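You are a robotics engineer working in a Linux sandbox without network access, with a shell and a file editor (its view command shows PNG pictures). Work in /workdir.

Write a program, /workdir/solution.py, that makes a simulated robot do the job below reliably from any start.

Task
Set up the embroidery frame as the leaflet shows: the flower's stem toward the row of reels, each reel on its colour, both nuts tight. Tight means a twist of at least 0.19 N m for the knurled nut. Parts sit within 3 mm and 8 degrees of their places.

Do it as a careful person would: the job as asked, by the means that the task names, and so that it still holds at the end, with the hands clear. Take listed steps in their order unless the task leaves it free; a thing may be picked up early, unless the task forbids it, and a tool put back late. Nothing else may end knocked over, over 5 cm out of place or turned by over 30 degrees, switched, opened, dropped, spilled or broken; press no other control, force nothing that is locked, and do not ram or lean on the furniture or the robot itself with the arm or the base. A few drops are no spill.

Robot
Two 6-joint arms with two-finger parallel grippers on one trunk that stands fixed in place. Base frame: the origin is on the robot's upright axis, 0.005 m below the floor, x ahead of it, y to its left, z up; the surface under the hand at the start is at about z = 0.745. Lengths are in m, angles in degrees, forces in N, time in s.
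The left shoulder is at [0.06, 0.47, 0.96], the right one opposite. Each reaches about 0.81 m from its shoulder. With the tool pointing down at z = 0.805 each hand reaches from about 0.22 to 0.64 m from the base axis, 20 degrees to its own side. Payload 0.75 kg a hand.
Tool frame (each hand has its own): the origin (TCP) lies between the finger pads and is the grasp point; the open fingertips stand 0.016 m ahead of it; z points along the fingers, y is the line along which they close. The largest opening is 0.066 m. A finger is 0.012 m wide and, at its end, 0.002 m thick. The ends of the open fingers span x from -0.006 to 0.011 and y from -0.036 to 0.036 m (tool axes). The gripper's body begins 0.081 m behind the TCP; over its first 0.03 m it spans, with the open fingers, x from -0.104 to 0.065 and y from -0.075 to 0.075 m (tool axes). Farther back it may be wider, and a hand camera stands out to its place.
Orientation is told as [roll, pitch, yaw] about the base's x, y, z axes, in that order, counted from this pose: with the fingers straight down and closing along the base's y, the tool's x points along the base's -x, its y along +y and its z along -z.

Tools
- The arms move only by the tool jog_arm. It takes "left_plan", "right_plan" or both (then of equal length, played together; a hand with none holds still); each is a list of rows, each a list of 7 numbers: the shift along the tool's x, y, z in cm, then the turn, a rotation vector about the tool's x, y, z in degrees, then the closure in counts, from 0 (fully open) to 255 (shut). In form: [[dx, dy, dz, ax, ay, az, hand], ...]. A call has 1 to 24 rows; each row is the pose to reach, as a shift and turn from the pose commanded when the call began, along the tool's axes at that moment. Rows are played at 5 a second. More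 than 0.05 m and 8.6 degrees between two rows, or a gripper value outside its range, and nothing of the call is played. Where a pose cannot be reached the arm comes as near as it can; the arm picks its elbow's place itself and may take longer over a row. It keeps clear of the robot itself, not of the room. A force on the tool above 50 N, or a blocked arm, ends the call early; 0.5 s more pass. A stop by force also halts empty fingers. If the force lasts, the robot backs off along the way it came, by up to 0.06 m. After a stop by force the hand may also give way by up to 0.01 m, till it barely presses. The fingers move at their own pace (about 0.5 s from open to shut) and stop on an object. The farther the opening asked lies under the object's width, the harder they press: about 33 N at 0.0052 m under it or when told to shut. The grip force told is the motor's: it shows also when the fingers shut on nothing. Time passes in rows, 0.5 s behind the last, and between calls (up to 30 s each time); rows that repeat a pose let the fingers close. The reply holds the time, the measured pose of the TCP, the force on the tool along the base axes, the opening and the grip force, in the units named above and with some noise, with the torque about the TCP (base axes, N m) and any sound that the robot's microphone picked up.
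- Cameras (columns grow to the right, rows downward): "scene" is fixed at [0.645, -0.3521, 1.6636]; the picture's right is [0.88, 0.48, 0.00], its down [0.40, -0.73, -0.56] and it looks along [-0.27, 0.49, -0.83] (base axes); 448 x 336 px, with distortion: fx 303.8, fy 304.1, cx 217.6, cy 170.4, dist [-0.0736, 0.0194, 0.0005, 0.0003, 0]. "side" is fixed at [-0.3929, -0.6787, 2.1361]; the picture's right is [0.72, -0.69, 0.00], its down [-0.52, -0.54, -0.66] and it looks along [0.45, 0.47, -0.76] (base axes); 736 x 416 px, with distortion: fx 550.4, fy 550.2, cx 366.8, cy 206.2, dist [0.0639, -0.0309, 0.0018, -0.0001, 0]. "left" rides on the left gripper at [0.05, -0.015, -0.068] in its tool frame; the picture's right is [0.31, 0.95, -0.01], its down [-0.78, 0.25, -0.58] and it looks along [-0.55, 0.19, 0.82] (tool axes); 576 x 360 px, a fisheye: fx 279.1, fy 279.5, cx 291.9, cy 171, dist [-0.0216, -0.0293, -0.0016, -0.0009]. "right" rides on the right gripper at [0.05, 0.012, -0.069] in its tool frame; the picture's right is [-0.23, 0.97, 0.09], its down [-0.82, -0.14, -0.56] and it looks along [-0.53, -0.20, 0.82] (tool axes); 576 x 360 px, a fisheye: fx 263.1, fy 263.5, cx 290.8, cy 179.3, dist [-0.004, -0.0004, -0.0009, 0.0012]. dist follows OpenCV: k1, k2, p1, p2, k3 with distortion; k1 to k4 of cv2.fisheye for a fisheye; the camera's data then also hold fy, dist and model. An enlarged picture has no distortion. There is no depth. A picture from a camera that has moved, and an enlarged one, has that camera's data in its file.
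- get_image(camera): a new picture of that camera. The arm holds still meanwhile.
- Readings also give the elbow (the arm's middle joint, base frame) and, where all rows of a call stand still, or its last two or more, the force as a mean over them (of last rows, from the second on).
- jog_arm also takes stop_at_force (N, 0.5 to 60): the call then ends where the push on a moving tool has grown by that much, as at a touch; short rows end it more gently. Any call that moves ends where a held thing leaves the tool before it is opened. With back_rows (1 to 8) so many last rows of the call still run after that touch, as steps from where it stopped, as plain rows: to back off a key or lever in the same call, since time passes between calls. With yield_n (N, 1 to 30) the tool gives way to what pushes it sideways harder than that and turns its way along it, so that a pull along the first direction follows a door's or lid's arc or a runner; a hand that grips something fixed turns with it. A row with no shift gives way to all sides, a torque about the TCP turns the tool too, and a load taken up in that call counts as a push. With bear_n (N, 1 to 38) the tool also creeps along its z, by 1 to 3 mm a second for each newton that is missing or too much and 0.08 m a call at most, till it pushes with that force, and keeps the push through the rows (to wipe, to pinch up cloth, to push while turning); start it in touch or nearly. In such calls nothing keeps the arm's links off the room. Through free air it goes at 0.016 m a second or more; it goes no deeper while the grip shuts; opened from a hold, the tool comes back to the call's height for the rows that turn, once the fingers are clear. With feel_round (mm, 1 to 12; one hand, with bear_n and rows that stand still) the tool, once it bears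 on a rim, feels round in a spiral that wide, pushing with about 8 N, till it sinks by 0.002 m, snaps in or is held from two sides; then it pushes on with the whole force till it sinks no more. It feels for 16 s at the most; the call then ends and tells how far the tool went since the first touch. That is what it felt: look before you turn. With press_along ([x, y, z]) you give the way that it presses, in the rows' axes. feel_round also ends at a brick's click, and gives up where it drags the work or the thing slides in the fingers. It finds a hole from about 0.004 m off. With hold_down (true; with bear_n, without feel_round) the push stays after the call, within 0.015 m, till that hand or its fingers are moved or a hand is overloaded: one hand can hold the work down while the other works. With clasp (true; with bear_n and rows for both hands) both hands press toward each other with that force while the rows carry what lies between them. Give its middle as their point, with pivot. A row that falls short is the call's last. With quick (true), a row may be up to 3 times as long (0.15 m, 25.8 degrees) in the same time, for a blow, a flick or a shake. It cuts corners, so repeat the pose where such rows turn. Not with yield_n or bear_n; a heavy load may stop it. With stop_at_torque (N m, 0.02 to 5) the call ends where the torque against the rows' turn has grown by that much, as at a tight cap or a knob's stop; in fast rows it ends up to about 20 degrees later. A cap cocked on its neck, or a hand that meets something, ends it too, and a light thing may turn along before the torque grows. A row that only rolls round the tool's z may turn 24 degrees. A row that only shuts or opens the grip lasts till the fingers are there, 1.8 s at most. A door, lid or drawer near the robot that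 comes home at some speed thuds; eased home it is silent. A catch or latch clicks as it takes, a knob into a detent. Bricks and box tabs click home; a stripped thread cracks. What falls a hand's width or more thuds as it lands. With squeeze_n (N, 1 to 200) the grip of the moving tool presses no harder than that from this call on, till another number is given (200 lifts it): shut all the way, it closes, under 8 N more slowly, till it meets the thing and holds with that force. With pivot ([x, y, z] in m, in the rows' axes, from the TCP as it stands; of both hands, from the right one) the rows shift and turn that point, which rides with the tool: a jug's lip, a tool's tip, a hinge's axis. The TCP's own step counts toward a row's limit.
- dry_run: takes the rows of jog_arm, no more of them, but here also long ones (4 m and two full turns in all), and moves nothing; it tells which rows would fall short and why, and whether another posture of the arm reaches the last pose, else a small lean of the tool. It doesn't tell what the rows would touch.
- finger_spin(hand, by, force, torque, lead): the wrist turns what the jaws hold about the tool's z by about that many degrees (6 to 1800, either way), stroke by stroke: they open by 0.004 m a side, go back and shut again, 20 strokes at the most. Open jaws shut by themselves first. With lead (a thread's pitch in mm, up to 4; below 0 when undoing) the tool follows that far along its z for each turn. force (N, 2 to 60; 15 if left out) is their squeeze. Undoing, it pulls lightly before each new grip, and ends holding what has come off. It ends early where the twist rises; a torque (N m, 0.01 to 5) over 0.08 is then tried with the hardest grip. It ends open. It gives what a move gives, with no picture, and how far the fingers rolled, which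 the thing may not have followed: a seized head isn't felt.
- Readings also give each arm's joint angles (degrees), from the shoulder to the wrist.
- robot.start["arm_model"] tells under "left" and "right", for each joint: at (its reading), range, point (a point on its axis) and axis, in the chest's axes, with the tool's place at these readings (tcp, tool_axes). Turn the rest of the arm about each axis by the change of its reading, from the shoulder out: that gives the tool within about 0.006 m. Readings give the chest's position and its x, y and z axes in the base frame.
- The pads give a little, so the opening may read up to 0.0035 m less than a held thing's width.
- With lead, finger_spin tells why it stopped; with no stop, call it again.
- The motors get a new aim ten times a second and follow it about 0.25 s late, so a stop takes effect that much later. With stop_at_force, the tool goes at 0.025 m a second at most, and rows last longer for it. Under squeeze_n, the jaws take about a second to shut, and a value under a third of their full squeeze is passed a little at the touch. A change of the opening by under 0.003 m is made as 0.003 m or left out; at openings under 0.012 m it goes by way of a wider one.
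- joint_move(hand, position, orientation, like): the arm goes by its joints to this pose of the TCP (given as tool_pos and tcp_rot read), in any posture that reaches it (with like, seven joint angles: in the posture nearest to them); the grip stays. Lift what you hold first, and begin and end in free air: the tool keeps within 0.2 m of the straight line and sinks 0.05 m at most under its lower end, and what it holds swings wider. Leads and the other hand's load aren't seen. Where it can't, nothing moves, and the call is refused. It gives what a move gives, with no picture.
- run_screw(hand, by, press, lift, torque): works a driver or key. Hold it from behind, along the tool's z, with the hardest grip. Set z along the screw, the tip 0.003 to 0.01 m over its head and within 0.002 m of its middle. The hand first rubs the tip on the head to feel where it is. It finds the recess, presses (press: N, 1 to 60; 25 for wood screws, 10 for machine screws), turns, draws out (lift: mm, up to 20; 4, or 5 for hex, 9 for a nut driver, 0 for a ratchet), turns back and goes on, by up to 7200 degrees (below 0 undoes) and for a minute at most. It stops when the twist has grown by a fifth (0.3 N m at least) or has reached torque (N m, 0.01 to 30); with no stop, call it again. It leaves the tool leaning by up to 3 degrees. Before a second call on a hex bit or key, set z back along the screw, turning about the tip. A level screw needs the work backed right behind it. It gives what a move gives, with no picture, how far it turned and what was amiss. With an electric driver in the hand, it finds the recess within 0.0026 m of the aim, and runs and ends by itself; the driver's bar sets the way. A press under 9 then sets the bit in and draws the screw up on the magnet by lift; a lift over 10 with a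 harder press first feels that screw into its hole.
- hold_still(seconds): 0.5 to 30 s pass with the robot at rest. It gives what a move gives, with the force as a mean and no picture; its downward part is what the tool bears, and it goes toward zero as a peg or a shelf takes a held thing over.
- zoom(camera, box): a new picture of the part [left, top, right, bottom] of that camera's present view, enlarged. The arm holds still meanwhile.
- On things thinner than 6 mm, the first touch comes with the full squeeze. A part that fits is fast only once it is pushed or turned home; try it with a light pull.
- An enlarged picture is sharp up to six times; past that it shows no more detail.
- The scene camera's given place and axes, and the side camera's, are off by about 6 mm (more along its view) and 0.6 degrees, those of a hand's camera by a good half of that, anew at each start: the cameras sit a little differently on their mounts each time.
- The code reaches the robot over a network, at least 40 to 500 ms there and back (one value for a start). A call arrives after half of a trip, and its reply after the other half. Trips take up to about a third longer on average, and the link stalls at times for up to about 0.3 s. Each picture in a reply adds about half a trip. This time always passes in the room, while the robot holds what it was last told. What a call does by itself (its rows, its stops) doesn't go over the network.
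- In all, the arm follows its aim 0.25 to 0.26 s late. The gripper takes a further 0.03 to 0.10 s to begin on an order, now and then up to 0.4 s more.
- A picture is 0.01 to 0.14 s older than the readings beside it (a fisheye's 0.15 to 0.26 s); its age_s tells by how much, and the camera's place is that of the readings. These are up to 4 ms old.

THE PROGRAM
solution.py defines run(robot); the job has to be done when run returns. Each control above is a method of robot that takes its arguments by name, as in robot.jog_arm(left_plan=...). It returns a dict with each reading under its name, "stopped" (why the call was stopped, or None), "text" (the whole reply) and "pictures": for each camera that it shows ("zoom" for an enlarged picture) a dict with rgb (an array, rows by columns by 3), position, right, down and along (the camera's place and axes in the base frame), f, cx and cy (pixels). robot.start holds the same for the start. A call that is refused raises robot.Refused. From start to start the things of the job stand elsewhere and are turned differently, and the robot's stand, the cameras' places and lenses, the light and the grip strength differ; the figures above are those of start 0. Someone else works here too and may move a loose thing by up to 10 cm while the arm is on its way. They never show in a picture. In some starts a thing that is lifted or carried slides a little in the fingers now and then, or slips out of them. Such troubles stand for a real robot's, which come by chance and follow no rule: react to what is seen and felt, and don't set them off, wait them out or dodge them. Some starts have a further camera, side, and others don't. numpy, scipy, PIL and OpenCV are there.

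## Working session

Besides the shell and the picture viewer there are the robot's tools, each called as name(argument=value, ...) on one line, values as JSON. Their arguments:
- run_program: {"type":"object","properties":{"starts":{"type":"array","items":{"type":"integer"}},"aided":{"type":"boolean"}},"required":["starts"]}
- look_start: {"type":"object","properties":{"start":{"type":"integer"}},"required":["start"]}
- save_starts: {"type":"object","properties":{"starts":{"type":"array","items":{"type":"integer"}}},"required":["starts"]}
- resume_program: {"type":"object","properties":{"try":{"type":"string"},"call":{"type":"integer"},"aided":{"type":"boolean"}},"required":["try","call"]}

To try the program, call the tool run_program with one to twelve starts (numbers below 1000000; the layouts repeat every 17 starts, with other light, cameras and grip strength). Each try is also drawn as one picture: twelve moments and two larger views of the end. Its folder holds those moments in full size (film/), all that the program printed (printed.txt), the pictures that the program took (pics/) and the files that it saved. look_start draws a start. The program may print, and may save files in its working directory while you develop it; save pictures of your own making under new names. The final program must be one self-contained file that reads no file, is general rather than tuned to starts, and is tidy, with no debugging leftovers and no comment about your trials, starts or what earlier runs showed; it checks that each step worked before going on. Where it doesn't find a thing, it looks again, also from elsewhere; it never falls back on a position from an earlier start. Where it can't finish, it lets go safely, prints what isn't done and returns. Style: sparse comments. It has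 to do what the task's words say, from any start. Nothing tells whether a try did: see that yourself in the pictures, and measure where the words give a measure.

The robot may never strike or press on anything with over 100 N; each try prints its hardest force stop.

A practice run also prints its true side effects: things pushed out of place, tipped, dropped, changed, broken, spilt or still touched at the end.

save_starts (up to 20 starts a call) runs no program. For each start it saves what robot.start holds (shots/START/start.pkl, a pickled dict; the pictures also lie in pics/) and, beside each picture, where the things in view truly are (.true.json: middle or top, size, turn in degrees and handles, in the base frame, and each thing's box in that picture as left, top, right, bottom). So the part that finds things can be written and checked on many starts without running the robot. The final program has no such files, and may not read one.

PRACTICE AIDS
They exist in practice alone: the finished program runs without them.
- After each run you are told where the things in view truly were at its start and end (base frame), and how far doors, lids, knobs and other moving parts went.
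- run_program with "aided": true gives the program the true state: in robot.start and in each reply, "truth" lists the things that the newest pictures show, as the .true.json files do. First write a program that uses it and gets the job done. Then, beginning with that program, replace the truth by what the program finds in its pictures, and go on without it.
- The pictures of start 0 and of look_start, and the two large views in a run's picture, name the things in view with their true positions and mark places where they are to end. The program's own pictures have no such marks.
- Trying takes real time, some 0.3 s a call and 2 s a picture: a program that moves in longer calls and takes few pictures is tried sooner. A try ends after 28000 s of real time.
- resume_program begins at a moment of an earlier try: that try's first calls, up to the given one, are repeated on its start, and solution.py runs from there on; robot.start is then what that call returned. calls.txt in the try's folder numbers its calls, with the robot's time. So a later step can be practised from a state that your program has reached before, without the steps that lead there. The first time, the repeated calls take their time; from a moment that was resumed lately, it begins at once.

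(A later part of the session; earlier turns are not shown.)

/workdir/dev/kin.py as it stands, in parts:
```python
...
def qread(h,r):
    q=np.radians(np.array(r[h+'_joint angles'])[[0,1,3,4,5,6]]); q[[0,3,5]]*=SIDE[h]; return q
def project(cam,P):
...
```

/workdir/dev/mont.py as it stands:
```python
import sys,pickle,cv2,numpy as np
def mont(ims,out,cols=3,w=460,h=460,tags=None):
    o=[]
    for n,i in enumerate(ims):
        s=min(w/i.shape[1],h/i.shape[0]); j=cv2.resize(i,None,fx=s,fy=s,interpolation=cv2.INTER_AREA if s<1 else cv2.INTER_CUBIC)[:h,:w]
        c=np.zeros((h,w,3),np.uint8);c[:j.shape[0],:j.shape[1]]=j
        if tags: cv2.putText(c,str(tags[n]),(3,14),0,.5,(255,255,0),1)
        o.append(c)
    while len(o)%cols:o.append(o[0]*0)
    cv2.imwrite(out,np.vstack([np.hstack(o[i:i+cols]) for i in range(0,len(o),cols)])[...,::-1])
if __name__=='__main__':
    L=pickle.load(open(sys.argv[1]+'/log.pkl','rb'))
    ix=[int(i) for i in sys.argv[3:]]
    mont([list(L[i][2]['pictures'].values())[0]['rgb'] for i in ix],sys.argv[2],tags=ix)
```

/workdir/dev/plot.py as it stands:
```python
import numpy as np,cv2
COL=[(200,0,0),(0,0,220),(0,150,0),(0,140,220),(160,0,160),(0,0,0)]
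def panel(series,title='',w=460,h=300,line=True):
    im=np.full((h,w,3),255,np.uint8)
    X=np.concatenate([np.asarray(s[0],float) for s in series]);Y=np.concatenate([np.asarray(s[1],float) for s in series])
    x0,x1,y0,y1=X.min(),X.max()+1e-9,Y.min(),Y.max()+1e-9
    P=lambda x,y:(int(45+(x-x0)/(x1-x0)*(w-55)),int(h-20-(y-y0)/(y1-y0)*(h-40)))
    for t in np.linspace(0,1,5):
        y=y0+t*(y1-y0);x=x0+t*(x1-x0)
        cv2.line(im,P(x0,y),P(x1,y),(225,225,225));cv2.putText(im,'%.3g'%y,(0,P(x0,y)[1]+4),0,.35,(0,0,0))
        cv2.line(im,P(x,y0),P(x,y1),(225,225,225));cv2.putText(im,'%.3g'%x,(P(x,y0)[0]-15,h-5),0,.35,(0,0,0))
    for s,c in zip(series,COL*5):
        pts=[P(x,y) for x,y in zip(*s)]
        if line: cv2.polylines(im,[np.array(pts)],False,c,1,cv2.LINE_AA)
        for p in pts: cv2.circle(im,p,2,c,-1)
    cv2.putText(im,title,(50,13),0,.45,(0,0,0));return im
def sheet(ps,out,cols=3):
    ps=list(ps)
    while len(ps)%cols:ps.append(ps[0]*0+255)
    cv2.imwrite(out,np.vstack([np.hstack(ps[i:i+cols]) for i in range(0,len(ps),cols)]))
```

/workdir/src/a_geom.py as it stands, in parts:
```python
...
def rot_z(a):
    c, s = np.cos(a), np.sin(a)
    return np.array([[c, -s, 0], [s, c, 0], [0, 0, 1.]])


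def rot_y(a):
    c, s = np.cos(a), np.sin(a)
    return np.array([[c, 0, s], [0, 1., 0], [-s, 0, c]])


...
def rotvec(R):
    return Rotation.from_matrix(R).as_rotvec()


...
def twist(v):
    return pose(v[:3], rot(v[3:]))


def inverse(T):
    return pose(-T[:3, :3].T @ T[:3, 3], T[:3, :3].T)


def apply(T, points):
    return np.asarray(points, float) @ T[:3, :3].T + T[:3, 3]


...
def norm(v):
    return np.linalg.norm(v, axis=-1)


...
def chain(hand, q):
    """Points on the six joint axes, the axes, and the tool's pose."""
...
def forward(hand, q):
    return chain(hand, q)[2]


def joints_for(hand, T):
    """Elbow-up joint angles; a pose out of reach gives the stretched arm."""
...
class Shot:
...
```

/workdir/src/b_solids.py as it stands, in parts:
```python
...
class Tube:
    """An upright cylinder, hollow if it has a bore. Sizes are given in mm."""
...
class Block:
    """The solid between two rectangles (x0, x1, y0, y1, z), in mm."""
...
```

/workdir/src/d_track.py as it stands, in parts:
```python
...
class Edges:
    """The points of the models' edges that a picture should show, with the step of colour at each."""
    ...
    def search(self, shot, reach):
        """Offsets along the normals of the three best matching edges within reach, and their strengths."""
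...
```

```bash
cd /workdir
cat > src/c_shapes.py <<'E'
# ---------------------------------------------------------------- the kit, in mm at its nominal size

MAT, WOOD, PALE, DARK = (140, 125, 160), (220, 170, 100), (235, 190, 130), (125, 75, 50)
BRASS, STEEL, RED, WHITE = (235, 200, 70), (205, 205, 205), (205, 45, 45), (245, 240, 235)
HOLE, BLACK, SHADED = (45, 30, 22), (35, 35, 35), (72, 43, 29)
FLOSS = {'pink': (245, 145, 185), 'green': (55, 150, 100), 'yellow': (245, 210, 35)}

BOARD_TOP, PEG_TOP, ROD_TOP, WELL_TOP = 20, 54, 114.8, 28
RODS = ((-90, 32.6), (90, 32.6))
PEGS = ((-100.1, -75.4), (-55.1, -75.4), (-10, -75.4))
WELL = (75, -71.3)
HEIGHT = dict(base=BOARD_TOP, cushion=36.4, post=50, cradle=20.4, hoop=16, ring=10, nut=15,
              **dict.fromkeys(FLOSS, 38))
RADIUS = dict(cushion=22, post=13, cradle=74, hoop=64, ring=74, nut=13, **dict.fromkeys(FLOSS, 12.2))
LEDGE, RIM = 4, 11


def base_solids(colours=()):
    solids = [box(-129.4, 129.4, -106.9, 106.9, 0, BOARD_TOP, WOOD),
              Tube(27, BOARD_TOP, WELL_TOP - .3, BRASS, side=(130, 85, 20), bore=23, at=WELL)]
    for at in RODS:
        solids += [Tube(3.9, BOARD_TOP, 100, STEEL, side=(155, 115, 70), at=at, edges='s'),
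                   Tube(3.9, 100, ROD_TOP - .6, STEEL, side=STEEL, at=at, edges='ts')]
    for at, colour in zip(PEGS, colours):
        solids += [Tube(18, BOARD_TOP, BOARD_TOP + .1, FLOSS[colour], at=at, edges='t'),
                   Tube(3, BOARD_TOP, PEG_TOP - 2, PALE, side=(160, 110, 55), at=at, edges='s')]
    return solids


def spot(radius, z, colour=HOLE, at=(0, 0), edges='t'):
    return Tube(radius, z - .1, z + .05, colour, at=at, edges=edges)


def ears(start, height, colour):
    return [solid for side in (-1, 1) for solid in
            (box(side * start, side * 105.7, -13.9, 13.9, 0, height, colour), spot(4.4, height, at=(side * 90, 0)))]


def finger(side):
    return [Block((-14.3, 15.3, side * 3.65, side * 18.1, -20), (-1.6, 8.5, side * .17, side * 1.83, 15.7),
                  BLACK, side=BLACK, edges='ts'),
            Block((-13, 22, side * 4.5, side * 21, -25), (-13, 15, side * 4, side * 18, -20),
                  BLACK, side=BLACK, edges=''),
            Block((-14, 30, side * 7, side * 38, -66), (-13, 25, side * 4, side * 26, -25),
                  BLACK, side=BLACK, edges='')]


SHAPES = {
    'base': base_solids(),
    'cushion': [Tube(22, 0, 20.4, RED, side=SHADED), Tube(19, 20, 29, RED, side=RED, edges=''),
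                Tube(13, 29, 35, RED, side=RED, edges='')],
    'post': [Tube(13, 40, 50, DARK, edges='ts'), Tube(9.5, 14, 40, DARK, edges=''),
             Tube(13, 0, 14, SHADED, side=SHADED, edges='sb'), spot(4.5, 50)],
    'cradle': [Tube(74, 0, RIM, PALE, bore=66), Tube(67, 0, LEDGE, PALE, bore=56.9), *ears(70.4, 20.4, PALE)],
    'hoop': [Tube(64, 0, 16, PALE, bore=56.8), Tube(58, 0, 2, WHITE, edges='')],
    'ring': [Tube(74, 0, 10, DARK, bore=59), *ears(68, 10, DARK)],
    'nut': [Tube(12, 14, 15, STEEL, side=(90, 80, 90), edges='t'),
            Tube(12.8, 0, 14, (100, 90, 105), side=(100, 90, 105), edges=''), spot(4.4, 15, BLACK)],
    'leaflet': [Block((-210, 210, -96, -93, 0), (-210, 210, 40, 43, 265), WHITE, side=WHITE)],
    **{name: [Tube(12.4, 35, 38, PALE, edges='t'), Tube(11.9, 3, 35, colour, edges='s'),
              Tube(12.4, 0, 3, PALE, edges='b'), spot(3.5, 38)] for name, colour in FLOSS.items()},
}
FINGERS = {side: finger(side) for side in (-1, 1)}


E
cat > src/e_world.py <<'E'
# ---------------------------------------------------------------- the estimate of the scene

def spread(across, up, tilt, turn):
    """Standard deviations of a pose, from mm and degrees."""
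    return np.array([across * MM, across * MM, up * MM, tilt * DEG, tilt * DEG, turn * DEG])


def adjoint(T):
    A = np.zeros((6, 6))
    A[:3, :3] = A[3:, 3:] = T[:3, :3]
    A[:3, 3:] = np.cross(T[:3, 3], T[:3, :3].T).T
    return A


def gravity(hand, q):
    """Approximate torque of the arm's own weight on each joint."""
    points, axes, T = chain(hand, q)
    masses = ((.8, .3 * points[1] + .7 * points[2], 2), (.75, .38 * points[2] + .62 * points[3], 3),
              (1., points[3] + T[:3, 2] * .09, 6))
    lever = sum(mass * 9.8 * (centre - np.array(points)) * (np.arange(6) < joints)[:, None]
                for mass, centre, joints in masses)
    axes = np.array(axes)
    return lever[:, 0] * axes[:, 1] - lever[:, 1] * axes[:, 0]


class Body:
    """A part. Its parent is None (the table), the name of a hand, or the base."""

    def __init__(self, kind, slot):
        self.kind, self.slot, self.solids = kind, slot, SHAPES[kind]
        self.parent = self.local = None

    @property
    def known(self):
        return self.local is not None


class World:
    WOBBLE = spread(.35, .35, .08, .08)

    def __init__(self):
        self.x, self.P = np.zeros(0), np.zeros((0, 0))
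        self.common = self._allot([.06, .012])
        self.cameras = {name: self._allot(spread(5, 10, .6, .6)) for name in ('scene', 'side')}
        self.cameras.update({hand: self._allot(spread(2.5, 5, .4, .4)) for hand in HANDS})
        self.stand = {hand: self._allot(spread(2, 5, .15, .05)) for hand in HANDS}
        self.offset = {hand: self._allot(np.array([1.5, 1, 1, 2.5, 2.5, 2.5]) * DEG) for hand in HANDS}
        self.flex = {hand: self._allot(np.array([0, .04, .08, .5, .5, 0]) * DEG) for hand in HANDS}
        self.wobble = {hand: self._allot(self.WOBBLE) for hand in HANDS}
        self.pads = {(hand, side): self._allot(spread(.5, .7, .3, .3)) for hand in HANDS for side in FINGERS}
        kinds = ['base', 'leaflet', 'cradle', 'ring', 'hoop', 'cushion', *FLOSS, 'post', 'post', 'nut', 'nut']
        self.bodies = [Body(kind, self._allot(np.zeros(6))) for kind in kinds]
        self.base = self.bodies[0]
        self.read, self.joints, self.width, self.mount = {}, {}, {}, {}

    def _allot(self, sigmas):
        slot = slice(len(self.x), len(self.x) + len(sigmas))
        self.x, self.P = np.pad(self.x, (0, len(sigmas))), np.pad(self.P, (0, len(sigmas)))
        self.loosen(slot, sigmas)
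        return slot

    def loosen(self, slot, sigmas):
        self.P[slot, slot] += np.diag(np.square(sigmas))

    def forget(self, slot, sigmas, kept=0.):
        self.x[slot] *= kept
        self.P[slot] *= kept
        self.P[:, slot] *= kept
        self.loosen(slot, np.multiply(sigmas, np.sqrt(1 - kept * kept)))

    @property
    def scale(self):
        return 1 + self.x[0]

    @property
    def table(self):
        return .743 + self.x[1]

    def all(self, kind):
        return [body for body in self.bodies if body.kind == kind]

    def moved(self, hand, read, joints, width):
        if hand in self.read:
            self.forget(self.wobble[hand], self.WOBBLE, .95 * np.exp(-norm(joints - self.joints[hand]) / .5))
        self.read[hand], self.joints[hand], self.width[hand] = read, joints, width

    def correction(self, hand, q):
        """What turns the tool's pose as read into its true pose."""
        shoulder = pose(SHOULDER[hand])
        bent = q + self.x[self.offset[hand]] + self.x[self.flex[hand]] * gravity(hand, q)
        return (shoulder @ twist(self.x[self.stand[hand]]) @ inverse(shoulder)
                @ forward(hand, bent) @ inverse(forward(hand, q)))

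    def _linked(self, T, J, local, slot):
        T = T @ local @ twist(self.x[slot])
        J = J.copy()
        J[:, slot] = adjoint(T)
        return T, J

    def _frame(self, item):
        """The pose of the table (None), a hand or a body, and its derivative by the state."""
        if isinstance(item, Body):
            local = item.local
            if isinstance(item.parent, Body):
                local = pose(local[:3, 3] * self.scale, local[:3, :3])
            T, J = self._frame(item.parent)
            if isinstance(item.parent, Body):
                J[:3, 0] += T[:3, :3] @ item.local[:3, 3]
            return self._linked(T, J, local, item.slot)
        J = np.zeros((6, len(self.x)))
        if item is None:
            J[2, 1] = 1
            return pose(UP * self.table), J
        q = self.joints[item]
        points, axes, _ = chain(item, q)
        J[:, self.offset[item]] = np.c_[np.cross(points, axes), axes].T
        J[:, self.flex[item]] = J[:, self.offset[item]] * gravity(item, q)
        J[:, self.stand[item]] = adjoint(pose(SHOULDER[item]))
        return self._linked(self.correction(item, q), J, self.read[item], self.wobble[item])

    def pose(self, item):
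        return self._frame(item)[0]

    def _eye(self, shot):
        slot = self.cameras[shot.camera]
        if shot.camera in HANDS:
            return self._linked(*self._frame(shot.camera), self.mount[shot.camera], slot)
        return self._linked(np.eye(4), np.zeros((6, len(self.x))), shot.told, slot)

    def eye(self, shot):
        return self._eye(shot)[0]

    def put(self, body, parent, T, sigmas):
        local = inverse(self.pose(parent)) @ T
        if isinstance(parent, Body):
            local[:3, 3] /= self.scale
        body.parent, body.local = parent, local
        self.forget(body.slot, sigmas)

    def doubt(self, a, b, point):
        """The largest standard deviation of a's level position against b, at a point."""
        J = self._frame(a)[1] - self._frame(b)[1]
        J = (J[:3] + np.cross(J[3:].T, point).T)[:2]
        return np.sqrt(np.linalg.eigvalsh(J @ self.P @ J.T)[-1])

    def scene(self, shot):
        """The things that a picture may show, their models in its frame, and their derivatives."""
        eye, J_eye = self._eye(shot)
        frames = [(body, body.solids, self.scale, self._frame(body)) for body in self.bodies if body.known]
        for hand in HANDS:
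            T, J = self._frame(hand)
            frames += [(hand, solids, 1., self._linked(T, J, pose([0, side * self.width[hand] / 2, 0]),
                                                       self.pads[hand, side])) for side, solids in FINGERS.items()]
            frames += [(None, solids, 1., (link, J)) for solids, link in self.links(hand, T, hand != shot.camera)]
        back = inverse(eye)
        A = adjoint(back)
        return ([item for item, *_ in frames], [(solids, back @ T, scale) for _, solids, scale, (T, _) in frames],
                [A @ (J - J_eye) for *_, (_, J) in frames])

    def links(self, hand, tool, with_hand=True):
        q = self.joints[hand]
        points = chain(hand, q)[0]
        return [(LINKS[0], pose(points[1], rot_z(q[0]) @ rot_y(q[1]))),
                (LINKS[1], pose(points[2], rot_z(q[0]) @ rot_y(q[1] + q[2])))] + [(LINKS[2], tool)] * with_hand

    def _rows(self, shot, edges, items, placed, jacobians):
        H = np.zeros((len(edges.owner), len(self.x)))
        for i in set(edges.owner):
            k = edges.owner == i
            _, T, scale = placed[i]
            P = apply(T, edges.points[k] * scale)
            shifts = (shot.project(P[:, None] + np.eye(3) * 1e-5) - edges.pixels[k][:, None]) / 1e-5
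            g = np.einsum('nij,nj->ni', shifts, edges.normals[k])
            H[k] = np.c_[g, np.cross(P, g)] @ jacobians[i]
            if isinstance(items[i], Body):
                H[k, 0] += (g * (P - T[:3, 3])).sum(1) / scale
        return H

    def fit(self, shot, chosen):
        """Moves the state to fit the chosen things' edges; tells (share matched, points) for each."""
        prior, A, shrink = self.x.copy(), None, 1.
        while True:
            items, placed, jacobians = self.scene(shot)
            edges = Edges(shot, placed, [i for i, item in enumerate(items) if item in chosen])
            if len(edges.owner) < 6:
                self.x = prior
                return {}
            H = self._rows(shot, edges, items, placed, jacobians)
            grain = np.hypot(.7, .15 * MM * shot.focal[0] / edges.range)
            slack = np.minimum(3 * np.sqrt(np.maximum((H @ self.P * H).sum(1), 0)), 45) * shrink
            offsets, strength = edges.search(shot, 3.5 * grain + slack)
            offsets = offsets + (H @ (self.x - prior))[:, None]
            crowd = 1 + np.bincount(edges.owner)[edges.owner] / 40
            rows = np.arange(len(H))
            for part in (.5, .35, .25, .15, .1):
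                sigma = np.maximum(grain, part * slack)
                miss = (offsets - (H @ (self.x - prior))[:, None]) / sigma[:, None]
                weights = strength / (1 + miss ** 2) ** 2
                best = weights.argmax(1)
                match = weights[rows, best]
                weighted = H.T * (match / sigma ** 2 / crowd)
                A = np.eye(len(prior)) + self.P @ weighted @ H
                self.x = prior + np.linalg.solve(A, self.P @ (weighted @ offsets[rows, best]))
            if shrink < 1 and (slack < 4 * grain).all():
                break
            shrink *= .5
        self.P = np.linalg.solve(A, self.P)
        self.P = (self.P + self.P.T) / 2
        return {items[i]: (match[edges.owner == i].mean(), np.sum(edges.owner == i)) for i in set(edges.owner)}

    def observe(self, shot):
        """Takes in a picture, leaving out the things that it does not show where they should be."""
        chosen = [body for body in self.bodies if body.known and body.kind != 'leaflet']
        chosen += [shot.camera] if shot.camera in HANDS else []
        before = self.x.copy(), self.P.copy()
        scores = self.fit(shot, chosen) if chosen else {}
        good = [item for item, (share, count) in scores.items() if share > .33 and count >= 8]
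        if len(good) < len(scores):
            self.x, self.P = before
            if good:
                scores.update(self.fit(shot, good))
        return scores


E
cat >> src/c_shapes.py <<'E'
E
python3 - <<'E'
s=open('/workdir/src/c_shapes.py').read()
s=s.rstrip()+"""
LINKS = ([box(-22, 22, -25, 25, 0, 270, BLACK), box(-25, 85, -50, 50, 260, 330, BLACK),
          box(-60, 60, -60, 60, -100, 50, BLACK)],
         [box(-22, 22, -35, 35, 0, 320, BLACK)],
         [box(-25, 35, -65, 65, -115, -72, BLACK), box(-104, -25, -28, 28, -135, -81, BLACK),
          box(-30, 30, -35, 35, -215, -115, BLACK), box(35, 68, -32, 32, -100, -66, BLACK)])


"""
open('/workdir/src/c_shapes.py','w').write(s)
E
cat > t.py <<'E'
import sys,pickle;sys.path.insert(0,'dev')
for f in 'a_geom b_solids c_shapes d_track e_world'.split(): exec(open(f'src/{f}.py').read())
from kin import qread
from plot import *
h='left';ps=[[] for _ in range(6)]
for run in('007_start0','007_start14'):
    L=[r for n,k,r in pickle.load(open(f'runs/{run}/log.pkl','rb')) if 'qc' in r][:-204]
    qc=np.array([r['qc'] for r in L]);q=np.array([qread(h,r) for r in L]);G=np.array([gravity(h,x) for x in q])
    d=np.diff(qc,axis=0)/DEG;lag=(q-qc)[1:]/DEG
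    for j in range(6):
        for sg in(1,-1):
            m=sg*d[:,j]>3;g=G[1:][m,j];c=np.polyfit(g,lag[m,j],1) if g.std()>.01 else [0,lag[m,j].mean()]
            print(run,j,sg,m.sum(),np.round(c,3),'sd %.2f'%(lag[m,j]-np.polyval(c,g)).std(),'G %.1f %.1f'%(g.min(),g.max()))
E
python3 t.py
```

```text
007_start0 0 1 21 [ 0.    -0.202] sd 0.09 G 0.0 0.0
007_start0 0 -1 23 [0.    0.201] sd 0.12 G 0.0 0.0
007_start0 1 1 24 [ 0.086 -0.493] sd 0.16 G 4.7 10.1
007_start0 1 -1 25 [0.231 0.704] sd 0.12 G 0.5 9.9
007_start0 2 1 25 [ 0.062 -0.404] sd 0.18 G 3.9 4.6
007_start0 2 -1 24 [-0.291  2.041] sd 0.28 G 4.0 4.3
007_start0 3 1 21 [ 0.683 -0.111] sd 0.16 G -0.3 0.3
007_start0 3 -1 19 [1.032 0.047] sd 0.13 G -0.2 0.4
007_start0 4 1 22 [ 0.488 -0.212] sd 0.20 G -0.3 0.2
007_start0 4 -1 22 [0.515 0.206] sd 0.20 G -0.3 0.3
007_start0 5 1 24 [ 0.    -0.217] sd 0.17 G -0.0 0.0
007_start0 5 -1 31 [0.    0.337] sd 0.19 G -0.0 0.0
007_start14 0 1 23 [ 0.    -0.217] sd 0.17 G 0.0 0.0
007_start14 0 -1 23 [0.    0.234] sd 0.12 G 0.0 0.0
007_start14 1 1 24 [ 0.072 -0.279] sd 0.12 G 4.5 9.4
007_start14 1 -1 23 [0.216 0.77 ] sd 0.07 G -0.0 8.4
007_start14 2 1 23 [ 0.055 -0.401] sd 0.11 G 3.9 4.6
007_start14 2 -1 26 [-0.024  0.751] sd 0.19 G 3.9 4.3
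007_start14 3 1 20 [ 0.613 -0.112] sd 0.11 G -0.3 0.3
007_start14 3 -1 20 [0.637 0.14 ] sd 0.13 G -0.2 0.4
007_start14 4 1 22 [-0.253 -0.242] sd 0.19 G -0.3 0.3
007_start14 4 -1 18 [0.027 0.275] sd 0.16 G -0.1 0.2
007_start14 5 1 22 [ 0.    -0.197] sd 0.15 G -0.0 0.0
007_start14 5 -1 33 [0.   0.33] sd 0.26 G -0.0 0.0
```

```bash
cd /workdir; cat > src/g_arm.py <<'E'
# ---------------------------------------------------------------- moving the arms

OPEN = .066


class Trouble(Exception):
    """A step did not work."""


def tool_pose(position, yaw, tilt=0.):
    """The tool pointing down, tilted toward the direction yaw, in which its camera looks."""
    return pose(position, rot_z(yaw) @ rot_y(-tilt) @ DOWN)


def beside_shoulder(hand, inward, distance, height, tilt=0., look=None):
    side = -np.sign(SHOULDER[hand][1]) * DEG
    place = SHOULDER[hand] + rot_z(side * inward)[0] * [distance, -distance, 0]
    return tool_pose([*place[:2], height], side * (inward if look is None else look), tilt * DEG)


def jacobian(hand, q, point):
    points, axes, _ = chain(hand, q)
    return np.c_[np.cross(axes, point - np.array(points)), axes].T


def gap(A, B):
    """The shift and turn, in base axes, from pose A to pose B."""
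    return np.r_[B[:3, 3] - A[:3, 3], rotvec(B[:3, :3] @ A[:3, :3].T)]


def between(A, B, step=.008):
    d = gap(A, B)
    n = int(max(norm(d[:3]) / step, norm(d[3:]) / (3 * DEG))) + 1
    return [pose(A[:3, 3] + d[:3] * k / n, rot(d[3:] * k / n) @ A[:3, :3]) for k in range(1, n + 1)]


def swing(hand, start, end, step=.028):
    length = norm(forward(hand, end)[:3, 3] - forward(hand, start)[:3, 3])
    n = int(1.3 * max(length / step, np.abs(end - start).max() / (6 * DEG))) + 1
    t = np.arange(1, n + 1) / n
    return list(start + np.outer(t - .1 * np.sin(2 * np.pi * t), end - start))


class Arm:
    """Drives one arm joint by joint, allowing for each joint's sag and friction."""
    SCATTER = np.array([.07, .1, .12, .15, .2, .22]) * DEG

    def __init__(self, rig, hand):
        self.rig, self.world, self.hand = rig, rig.world, hand
        self.command, self.bias, self.opening = None, np.zeros(6), OPEN

    @property
    def q(self):
        return self.world.joints[self.hand]

    @property
    def tool(self):
        return self.world.pose(self.hand)

    @property
    def width(self):
        return self.world.width[self.hand]

    def solve(self, T):
        q = joints_for(self.hand, T)
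        for _ in range(3):
            q = joints_for(self.hand, inverse(self.world.correction(self.hand, q)) @ T)
        return q

    def _aim(self, q, direction):
        load = gravity(self.hand, q)
        sag = np.array([0, .18, 0, 0, 0, .05]) + load * [0, .15, .062, .65, .35, 0]
        friction = np.array([.2, .55, .36, .18, .27, .28]) + np.abs(load) * [0, .072, 0, 0, 0, 0]
        return q + (direction * friction - sag) * DEG - self.bias

    def synchronise(self):
        """Gives the arm a known command near where it stands, which has to be in free air."""
        T = self.command = forward(self.hand, self._aim(self.q, 0))
        angles = Rotation.from_matrix(T[:3, :3] @ DOWN).as_euler('xyz', degrees=True)
        try:
            self.rig.call('joint_move', hand=self.hand, position=T[:3, 3].tolist(), orientation=angles.tolist())
        except self.rig.robot.Refused:
            pass

    def send(self, poses, **options):
        """Plays commanded poses; tells why they were stopped, if they were."""
        rows, last = [], self.command
        for T in poses:
            d = gap(last, T)
            rows += between(last, T, .04) if norm(d[:3]) > .048 or norm(d[3:]) > 8.4 * DEG else [T]
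            last = T
        closure = float(np.clip(255 * (1 - self.opening / OPEN), 0, 255))
        for k in range(0, len(rows), 24):
            steps = [inverse(self.command) @ T for T in rows[k:k + 24]]
            plan = [[*(T[:3, 3] * 100).tolist(), *(rotvec(T[:3, :3]) / DEG).tolist(), closure] for T in steps]
            stopped = self.rig.call('jog_arm', **{self.hand + '_plan': plan}, **options)['stopped']
            if stopped:
                self.command = forward(self.hand, self._aim(self.q, 0))
                return stopped
            self.command = rows[k:k + 24][-1]
        return None

    def follow(self, path, learn=True, **options):
        last, direction, poses = self.q, np.zeros(6), []
        for q in path:
            direction = np.where(np.abs(q - last) > .01 * DEG, np.sign(q - last), direction)
            poses.append(forward(self.hand, self._aim(q, direction)))
            last = q
        stopped = self.send(poses + poses[-1:], **options)
        if stopped:
            raise Trouble(f'the {self.hand} arm was stopped: {stopped}')
        if learn:
            miss = (self.q - last) * np.abs(direction)
            self.bias += .15 * miss + .7 * (miss - np.clip(miss, -2.5 * self.SCATTER, 2.5 * self.SCATTER))
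            self.bias = np.clip(self.bias, -4 * DEG, 4 * DEG)

    def line(self, target, step=.008, **options):
        self.follow([self.solve(T) for T in between(self.tool, target, step)], **options)

    def grip(self, opening, **options):
        self.opening = opening
        self.send([self.command] * 2, **options)

    def nudge(self, error, point, weights, fixed=()):
        """Takes out an error of the pose about a point, with as few joints as are worth moving."""
        J, wish = weights @ jacobian(self.hand, self.q, point), weights @ error
        noise = (J ** 2).sum(0) * self.SCATTER ** 2
        best = (np.inf, None)
        free = [j for j in range(6) if j not in fixed]
        for used in itertools.chain.from_iterable(itertools.combinations(free, n + 1) for n in range(len(free))):
            used = list(used)
            step = np.zeros(6)
            damping = np.eye(len(used)) / (5 * DEG) ** 2
            step[used] = np.linalg.solve(J[:, used].T @ J[:, used] + damping, J[:, used].T @ wish)
            cost = norm(wish - J @ step) ** 2 + .3 * noise[used].sum() + norm(step / (5 * DEG)) ** 2
            if cost < best[0]:
                best = cost, step
        self.follow([self.q + best[1]])


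class Rig:
    """The robot, with every reading and picture passed on to the estimate."""

    def __init__(self, robot):
        self.robot, self.world, self.last = robot, World(), {}
        self._note(robot.start)
        for hand in HANDS:
            data = robot.start['pictures'].get(hand) or robot.get_image(camera=hand)['pictures'][hand]
            self.world.mount[hand] = inverse(self.world.read[hand]) @ Shot(hand, data).told
        self.arms = {hand: Arm(self, hand) for hand in HANDS}
        self.fixed = [name for name in ('scene', 'side') if name in robot.start['pictures']]

    def _note(self, reply):
        self.last.update(reply)
        for hand, mirror in zip(HANDS, (-1, 1)):
            if hand + '_tool_pos' in reply:
                R = Rotation.from_euler('xyz', reply[hand + '_tcp_rot'], degrees=True).as_matrix() @ DOWN
                read = pose(reply[hand + '_tool_pos'], R)
                q = np.delete(reply[hand + '_joint angles'], 2) * DEG * [mirror, 1, 1, mirror, 1, mirror]
                # The tool's reading is finer than those of the joints.
                weights = np.repeat([1 / (.05 * MM), 1 / (.03 * DEG)], 3)
                J = weights[:, None] * jacobian(hand, q, read[:3, 3])
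                miss = weights * gap(forward(hand, q), read)
                q += np.linalg.solve(J.T @ J + np.eye(6) / (.06 * DEG) ** 2, J.T @ miss)
                self.world.moved(hand, read, q, reply[hand + '_gripper_width'])

    def call(self, name, **arguments):
        reply = getattr(self.robot, name)(**arguments)
        self._note(reply)
        return reply

    def picture(self, camera):
        return Shot(camera, self.call('get_image', camera=camera)['pictures'][camera])


E
cat > dev/hooks.py <<'E'


# ======== practice hooks (not in the final program)
import pickle, traceback, time
np.set_printoptions(precision=2, suppress=True, linewidth=200)
class Recorder:
    def __init__(self, robot):
        self._r, self.start, self.Refused, self.log = robot, robot.start, robot.Refused, [('start', {}, robot.start)]
    def __getattr__(self, name):
        def call(**k):
            try: r = getattr(self._r, name)(**k)
            except self.Refused as e:
                self.log.append((name, k, {'refused': str(e)})); print('REFUSED', name, e); raise
            self.log.append((name, k, r)); return r
        return call
REC = None
def ncall(): return sum('refused' not in l[2] for l in REC.log) - 1
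_run = run
def run(robot):
    global REC
    REC = Recorder(robot); t = time.time()
    try: _run(REC)
    except Exception: print(traceback.format_exc())
    pickle.dump(REC.log, open('log.pkl', 'wb'))
    print('real %.0f s, cpu %.0f s' % (time.time() - t, time.process_time()))
E
cat > dev/build.sh <<'E'
#!/bin/bash
# usage: build.sh [extra files appended before the hooks]
cd /workdir; cat src/*.py "$@" dev/hooks.py > solution.py; python3 -m py_compile solution.py
E
chmod +x dev/build.sh
cat > dev/x_survey.py <<'E'
def run(robot):
    rig=Rig(robot)
    for h,a in rig.arms.items():
        a.synchronise()
        a.follow(swing(h,a.q,a.solve(beside_shoulder(h,12,.3,1.06,15,50))))
    for c in rig.fixed: rig.picture(c)
    for h,a in rig.arms.items():
        rig.picture(h)
        for v in ((45,.4,1.07,-5),(15,.45,1.07,-10),(25,.22,1.05,-15)):
            q=a.solve(beside_shoulder(h,*v));a.follow(swing(h,a.q,q));rig.picture(h)
        a.follow(swing(h,a.q,a.solve(beside_shoulder(h,12,.3,1.06,15,50))))
E
dev/build.sh dev/x_survey.py; python3 -c "
from solution import *
for v in ((12,.3,1.06,15,50),(45,.4,1.07,-5),(15,.45,1.07,-10),(25,.22,1.05,-15)):
  for h in HANDS: T=beside_shoulder(h,*v);print(T[:3,3],joints_for(h,T)/DEG)"
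```

```text
[0.35 0.41 1.06] [ -5.   -18.5  110.52 -10.81  77.47  46.38]
[ 0.35 -0.41  1.06] [  5.   -18.5  110.52  10.81  77.47 -46.38]
[0.34 0.19 1.07] [-45.    11.57  73.23   0.   100.2   -0.  ]
[ 0.34 -0.19  1.07] [ 45.    11.57  73.23  -0.   100.2    0.  ]
[0.49 0.35 1.07] [-15.    27.84  48.74  -0.   113.41   0.  ]
[ 0.49 -0.35  1.07] [ 15.    27.84  48.74   0.   113.41  -0.  ]
[0.26 0.38 1.05] [-25.   -16.41 110.57  -0.   100.84  -0.  ]
[ 0.26 -0.38  1.05] [ 25.   -16.41 110.57   0.   100.84   0.  ]
```

run_program(starts=[1,4,6,10,12,15], aided=true)

```text
start 1: the program ran to its end; ended at 38 s after 23 calls; force stops 0; side effects: none; picture: runs/008_start1/film.png
truly, at the start (base frame, m): hoop frame base middle [0.494, 0.039, 0.806], turned -119.0 degrees; frame post middle [0.355, -0.245, 0.772], turned 156.0 degrees; frame post middle [0.255, -0.325, 0.772], turned -134.0 degrees; hoop cradle middle [0.51, 0.362, 0.756], turned -119.0 degrees; hooped flower embroidery middle [0.502, -0.223, 0.754], turned -71.0 degrees; clamp ring middle [0.731, 0.302, 0.751], turned 17.0 degrees; pink floss reel middle [0.34, -0.288, 0.765], turned 118.0 degrees; green floss reel middle [0.48, -0.384, 0.765], turned 94.0 degrees; yellow floss reel middle [0.298, -0.063, 0.765], turned -101.0 degrees; pincushion middle [0.385, -0.38, 0.765], turned 8.0 degrees; knurled nut middle [0.263, -0.22, 0.753], turned -66.0 degrees; knurled nut middle [0.34, -0.345, 0.753], turned 173.0 degrees; black thread cone middle [0.461, -0.56, 0.808], turned -163.0 degrees; blank card middle [0.231, -0.692, 0.758], turned -117.0 degrees; pattern card middle [0.481, -0.743, 0.758], turned -77.0 degrees
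truly, at the end (base frame, m): hoop frame base middle [0.494, 0.039, 0.806], turned -119.0 degrees; frame post middle [0.355, -0.245, 0.772], turned 156.0 degrees; frame post middle [0.255, -0.325, 0.772], turned -134.0 degrees; hoop cradle middle [0.51, 0.362, 0.756], turned -119.0 degrees; hooped flower embroidery middle [0.502, -0.223, 0.754], turned -71.0 degrees; clamp ring middle [0.731, 0.302, 0.751], turned 17.0 degrees; pink floss reel middle [0.34, -0.288, 0.765], turned 118.0 degrees; green floss reel middle [0.48, -0.384, 0.765], turned 94.0 degrees; yellow floss reel middle [0.298, -0.063, 0.765], turned -101.0 degrees; pincushion middle [0.385, -0.38, 0.765], turned 8.0 degrees; knurled nut middle [0.263, -0.22, 0.753], turned -66.0 degrees; knurled nut middle [0.34, -0.345, 0.753], turned 173.0 degrees; black thread cone middle [0.461, -0.56, 0.808], turned -163.0 degrees; blank card middle [0.231, -0.692, 0.758], turned -117.0 degrees
real 29 s, cpu 0 s

start 4: the program ran to its end; ended at 41 s after 22 calls; force stops 0; side effects: none; picture: runs/008_start4/film.png
truly, at the start (base frame, m): hoop frame base middle [0.433, 0.048, 0.803], turned -79.0 degrees; frame post middle [0.56, -0.117, 0.768], turned -84.0 degrees; frame post middle [0.35, -0.311, 0.768], turned -62.0 degrees; hoop cradle middle [0.307, 0.343, 0.752], turned -105.0 degrees; hooped flower embroidery middle [0.611, 0.35, 0.749], turned 108.0 degrees; clamp ring middle [0.496, -0.264, 0.746], turned 124.0 degrees; yellow floss reel middle [0.304, -0.137, 0.761], turned 2.0 degrees; green floss reel middle [0.491, -0.126, 0.761], turned 28.0 degrees; pink floss reel middle [0.257, -0.218, 0.761], turned -65.0 degrees; pincushion middle [0.352, -0.174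, 0.761], turned -43.0 degrees; knurled nut middle [0.362, -0.239, 0.749], turned -19.0 degrees; knurled nut middle [0.283, -0.33, 0.749], turned -133.0 degrees; embroidery frame leaflet middle [0.697, -0.055, 0.874], turned -88.0 degrees
truly, at the end (base frame, m): hoop frame base middle [0.433, 0.048, 0.803], turned -79.0 degrees; frame post middle [0.56, -0.117, 0.768], turned -84.0 degrees; frame post middle [0.35, -0.311, 0.768], turned -62.0 degrees; hoop cradle middle [0.307, 0.343, 0.752], turned -105.0 degrees; hooped flower embroidery middle [0.611, 0.35, 0.749], turned 108.0 degrees; clamp ring middle [0.496, -0.264, 0.746], turned 124.0 degrees; yellow floss reel middle [0.304, -0.137, 0.761], turned 2.0 degrees; green floss reel middle [0.491, -0.126, 0.761], turned 28.0 degrees; pink floss reel middle [0.257, -0.218, 0.761], turned -65.0 degrees; pincushion middle [0.352, -0.174, 0.761], turned -43.0 degrees; knurled nut middle [0.362, -0.239, 0.749], turned -19.0 degrees; knurled nut middle [0.283, -0.33, 0.749], turned -133.0 degrees; grey thread cone middle [0.544, -0.516, 0.804], turned 150.0 degrees; blank card middle [0.426, -0.714, 0.754], turned -69.0 degrees
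real 29 s, cpu 0 s

start 6: the program ran to its end; ended at 40 s after 22 calls; force stops 0; side effects: none; picture: runs/008_start6/film.png
truly, at the start (base frame, m): hoop frame base middle [0.42, 0.202, 0.788], turned -75.0 degrees; frame post middle [0.304, -0.047, 0.757], turned -108.0 degrees; frame post middle [0.595, -0.139, 0.757], turned -97.0 degrees; hoop cradle middle [0.306, 0.451, 0.743], turned -89.0 degrees; hooped flower embroidery middle [0.599, 0.521, 0.741], turned -41.0 degrees; clamp ring middle [0.523, -0.012, 0.738], turned 54.0 degrees; yellow floss reel middle [0.349, -0.081, 0.752], turned -66.0 degrees; pink floss reel middle [0.487, -0.147, 0.752], turned 4.0 degrees; green floss reel middle [0.419, -0.071, 0.752], turned 140.0 degrees; pincushion middle [0.406, -0.161, 0.751], turned -94.0 degrees; knurled nut middle [0.288, 0.047, 0.741], turned -172.0 degrees; knurled nut middle [0.338, -0.163, 0.741], turned -30.0 degrees; embroidery frame leaflet middle [0.73, 0.144, 0.866], turned -82.0 degrees; pencil cup middle [0.328, 0.708, 0.781], turned -125.0 degrees
truly, at the end (base frame, m): hoop frame base middle [0.42, 0.202, 0.788], turned -75.0 degrees; frame post middle [0.304, -0.047, 0.757], turned -108.0 degrees; frame post middle [0.595, -0.139, 0.757], turned -97.0 degrees; hoop cradle middle [0.306, 0.451, 0.743], turned -89.0 degrees; hooped flower embroidery middle [0.599, 0.521, 0.741], turned -41.0 degrees; clamp ring middle [0.523, -0.012, 0.738], turned 54.0 degrees; yellow floss reel middle [0.349, -0.081, 0.752], turned -66.0 degrees; pink floss reel middle [0.487, -0.147, 0.752], turned 4.0 degrees; green floss reel middle [0.419, -0.071, 0.752], turned 140.0 degrees; pincushion middle [0.406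, -0.161, 0.751], turned -94.0 degrees; knurled nut middle [0.288, 0.047, 0.741], turned -172.0 degrees; knurled nut middle [0.338, -0.163, 0.741], turned -30.0 degrees; blank card middle [0.428, -0.539, 0.746], turned -119.0 degrees; pencil cup middle [0.328, 0.708, 0.781], turned -125.0 degrees
real 29 s, cpu 0 s

start 10: the program ran to its end; ended at 44 s after 22 calls; force stops 0; side effects: none; picture: runs/008_start10/film.png
truly, at the start (base frame, m): hoop frame base middle [0.394, -0.106, 0.802], turned -90.0 degrees; frame post middle [0.39, -0.446, 0.771], turned -83.0 degrees; frame post middle [0.265, -0.34, 0.771], turned -64.0 degrees; hoop cradle middle [0.306, 0.207, 0.756], turned -78.0 degrees; hooped flower embroidery middle [0.52, -0.36, 0.754], turned -46.0 degrees; clamp ring middle [0.543, 0.224, 0.751], turned 48.0 degrees; yellow floss reel middle [0.545, -0.117, 0.765], turned 1.0 degrees; green floss reel middle [0.35, -0.276, 0.765], turned 51.0 degrees; pink floss reel middle [0.384, -0.337, 0.765], turned 27.0 degrees; pincushion middle [0.402, -0.278, 0.764], turned 87.0 degrees; knurled nut middle [0.387, -0.514, 0.754], turned -93.0 degrees; knurled nut middle [0.455, -0.492, 0.754], turned 178.0 degrees; pencil cup middle [0.68, 0.132, 0.794], turned -178.0 degrees; embroidery frame leaflet middle [0.695, -0.174, 0.879], turned -86.0 degrees
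truly, at the end (base frame, m): hoop frame base middle [0.394, -0.106, 0.802], turned -90.0 degrees; frame post middle [0.39, -0.446, 0.771], turned -83.0 degrees; frame post middle [0.265, -0.34, 0.771], turned -64.0 degrees; hoop cradle middle [0.306, 0.207, 0.756], turned -78.0 degrees; hooped flower embroidery middle [0.52, -0.36, 0.754], turned -46.0 degrees; clamp ring middle [0.543, 0.224, 0.751], turned 48.0 degrees; yellow floss reel middle [0.545, -0.117, 0.765], turned 1.0 degrees; green floss reel middle [0.35, -0.276, 0.765], turned 51.0 degrees; pink floss reel middle [0.384, -0.337, 0.765], turned 27.0 degrees; pincushion middle [0.402, -0.278, 0.764], turned 87.0 degrees; knurled nut middle [0.387, -0.514, 0.754], turned -93.0 degrees; knurled nut middle [0.455, -0.492, 0.754], turned 178.0 degrees; bead box middle [0.264, 0.634, 0.766], turned -78.0 degrees; chalk box middle [0.373, 0.642, 0.755], turned -170.0 degrees; mailer leaflet middle [0.638, 0.591, 0.879], turned -86.0 degrees
real 31 s, cpu 0 s

start 12: the program ran to its end; ended at 41 s after 22 calls; force stops 0; side effects: none; picture: runs/008_start12/film.png
truly, at the start (base frame, m): hoop frame base middle [0.473, 0.049, 0.803], turned 174.0 degrees; frame post middle [0.343, -0.183, 0.769], turned -107.0 degrees; frame post middle [0.31, -0.242, 0.769], turned -120.0 degrees; hoop cradle middle [0.434, 0.348, 0.754], turned -83.0 degrees; hooped flower embroidery middle [0.713, 0.37, 0.752], turned -7.0 degrees; clamp ring middle [0.533, -0.218, 0.748], turned 84.0 degrees; green floss reel middle [0.457, -0.379, 0.763], turned 5.0 degrees; pink floss reel middle [0.422, -0.236, 0.763], turned 153.0 degrees; yellow floss reel middle [0.583, -0.377, 0.763], turned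 61.0 degrees; pincushion middle [0.371, -0.358, 0.762], turned -11.0 degrees; knurled nut middle [0.362, -0.287, 0.751], turned -85.0 degrees; knurled nut middle [0.431, -0.139, 0.751], turned 44.0 degrees
truly, at the end (base frame, m): hoop frame base middle [0.473, 0.049, 0.803], turned 174.0 degrees; frame post middle [0.343, -0.183, 0.769], turned -107.0 degrees; frame post middle [0.31, -0.242, 0.769], turned -120.0 degrees; hoop cradle middle [0.434, 0.348, 0.754], turned -83.0 degrees; hooped flower embroidery middle [0.713, 0.37, 0.752], turned -7.0 degrees; clamp ring middle [0.533, -0.218, 0.748], turned 84.0 degrees; green floss reel middle [0.457, -0.379, 0.763], turned 5.0 degrees; pink floss reel middle [0.422, -0.236, 0.763], turned 153.0 degrees; yellow floss reel middle [0.583, -0.377, 0.763], turned 61.0 degrees; pincushion middle [0.371, -0.358, 0.762], turned -11.0 degrees; knurled nut middle [0.362, -0.287, 0.751], turned -85.0 degrees; knurled nut middle [0.431, -0.139, 0.751], turned 44.0 degrees; grey thread cone middle [0.545, 0.572, 0.801], turned 110.0 degrees; blank card middle [0.334, -0.713, 0.756], turned -90.0 degrees
real 28 s, cpu 0 s

start 15: the program ran to its end; ended at 43 s after 22 calls; force stops 0; side effects: none; picture: runs/008_start15/film.png
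truly, at the start (base frame, m): hoop frame base middle [0.415, 0.02, 0.79], turned 104.0 degrees; frame post middle [0.379, -0.378, 0.757], turned 65.0 degrees; frame post middle [0.322, -0.167, 0.757], turned -49.0 degrees; hoop cradle middle [0.266, 0.283, 0.742], turned -77.0 degrees; hooped flower embroidery middle [0.562, -0.221, 0.74], turned -37.0 degrees; clamp ring middle [0.513, 0.276, 0.736], turned 17.0 degrees; yellow floss reel middle [0.449, -0.377, 0.751], turned 85.0 degrees; pink floss reel middle [0.363, -0.246, 0.751], turned -118.0 degrees; green floss reel middle [0.421, -0.322, 0.751], turned -36.0 degrees; pincushion middle [0.542, 0.162, 0.75], turned 21.0 degrees; knurled nut middle [0.383, -0.16, 0.739], turned -107.0 degrees; knurled nut middle [0.528, -0.344, 0.739], turned -34.0 degrees
truly, at the end (base frame, m): hoop frame base middle [0.415, 0.02, 0.79], turned 104.0 degrees; frame post middle [0.379, -0.378, 0.757], turned 65.0 degrees; frame post middle [0.322, -0.167, 0.757], turned -49.0 degrees; hoop cradle middle [0.266, 0.283, 0.742], turned -77.0 degrees; hooped flower embroidery middle [0.562, -0.221, 0.74], turned -37.0 degrees; clamp ring middle [0.513, 0.276, 0.736], turned 17.0 degrees; yellow floss reel middle [0.449, -0.377, 0.751], turned 85.0 degrees; pink floss reel middle [0.363, -0.246, 0.751], turned -118.0 degrees; green floss reel middle [0.421, -0.322, 0.751], turned -36.0 degrees; pincushion middle [0.542, 0.162, 0.75], turned 21.0 degrees; knurled nut middle [0.383, -0.16, 0.739], turned -107.0 degrees; knurled nut middle [0.528, -0.344, 0.739], turned -34.0 degrees
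real 29 s, cpu 0 s
```

```bash
cd /workdir; ls runs; python3 -c "
import sys,glob;sys.path.insert(0,'dev')
from mont import *
ims=[]
for r in sorted(glob.glob('runs/*_start10'))+sorted(glob.glob('runs/*_start12')):
  L=pickle.load(open(r+'/log.pkl','rb'));ims+=[list(l[2]['pictures'].values())[0]['rgb'] for l in L if l[0]=='get_image']
mont(ims,'pics/m1.png',4,400,250)"
```

```text
002_start0
003_start0
004_start0
005_start0
007_start0
007_start14
008_start1
008_start10
008_start12
008_start15
008_start4
008_start6
```

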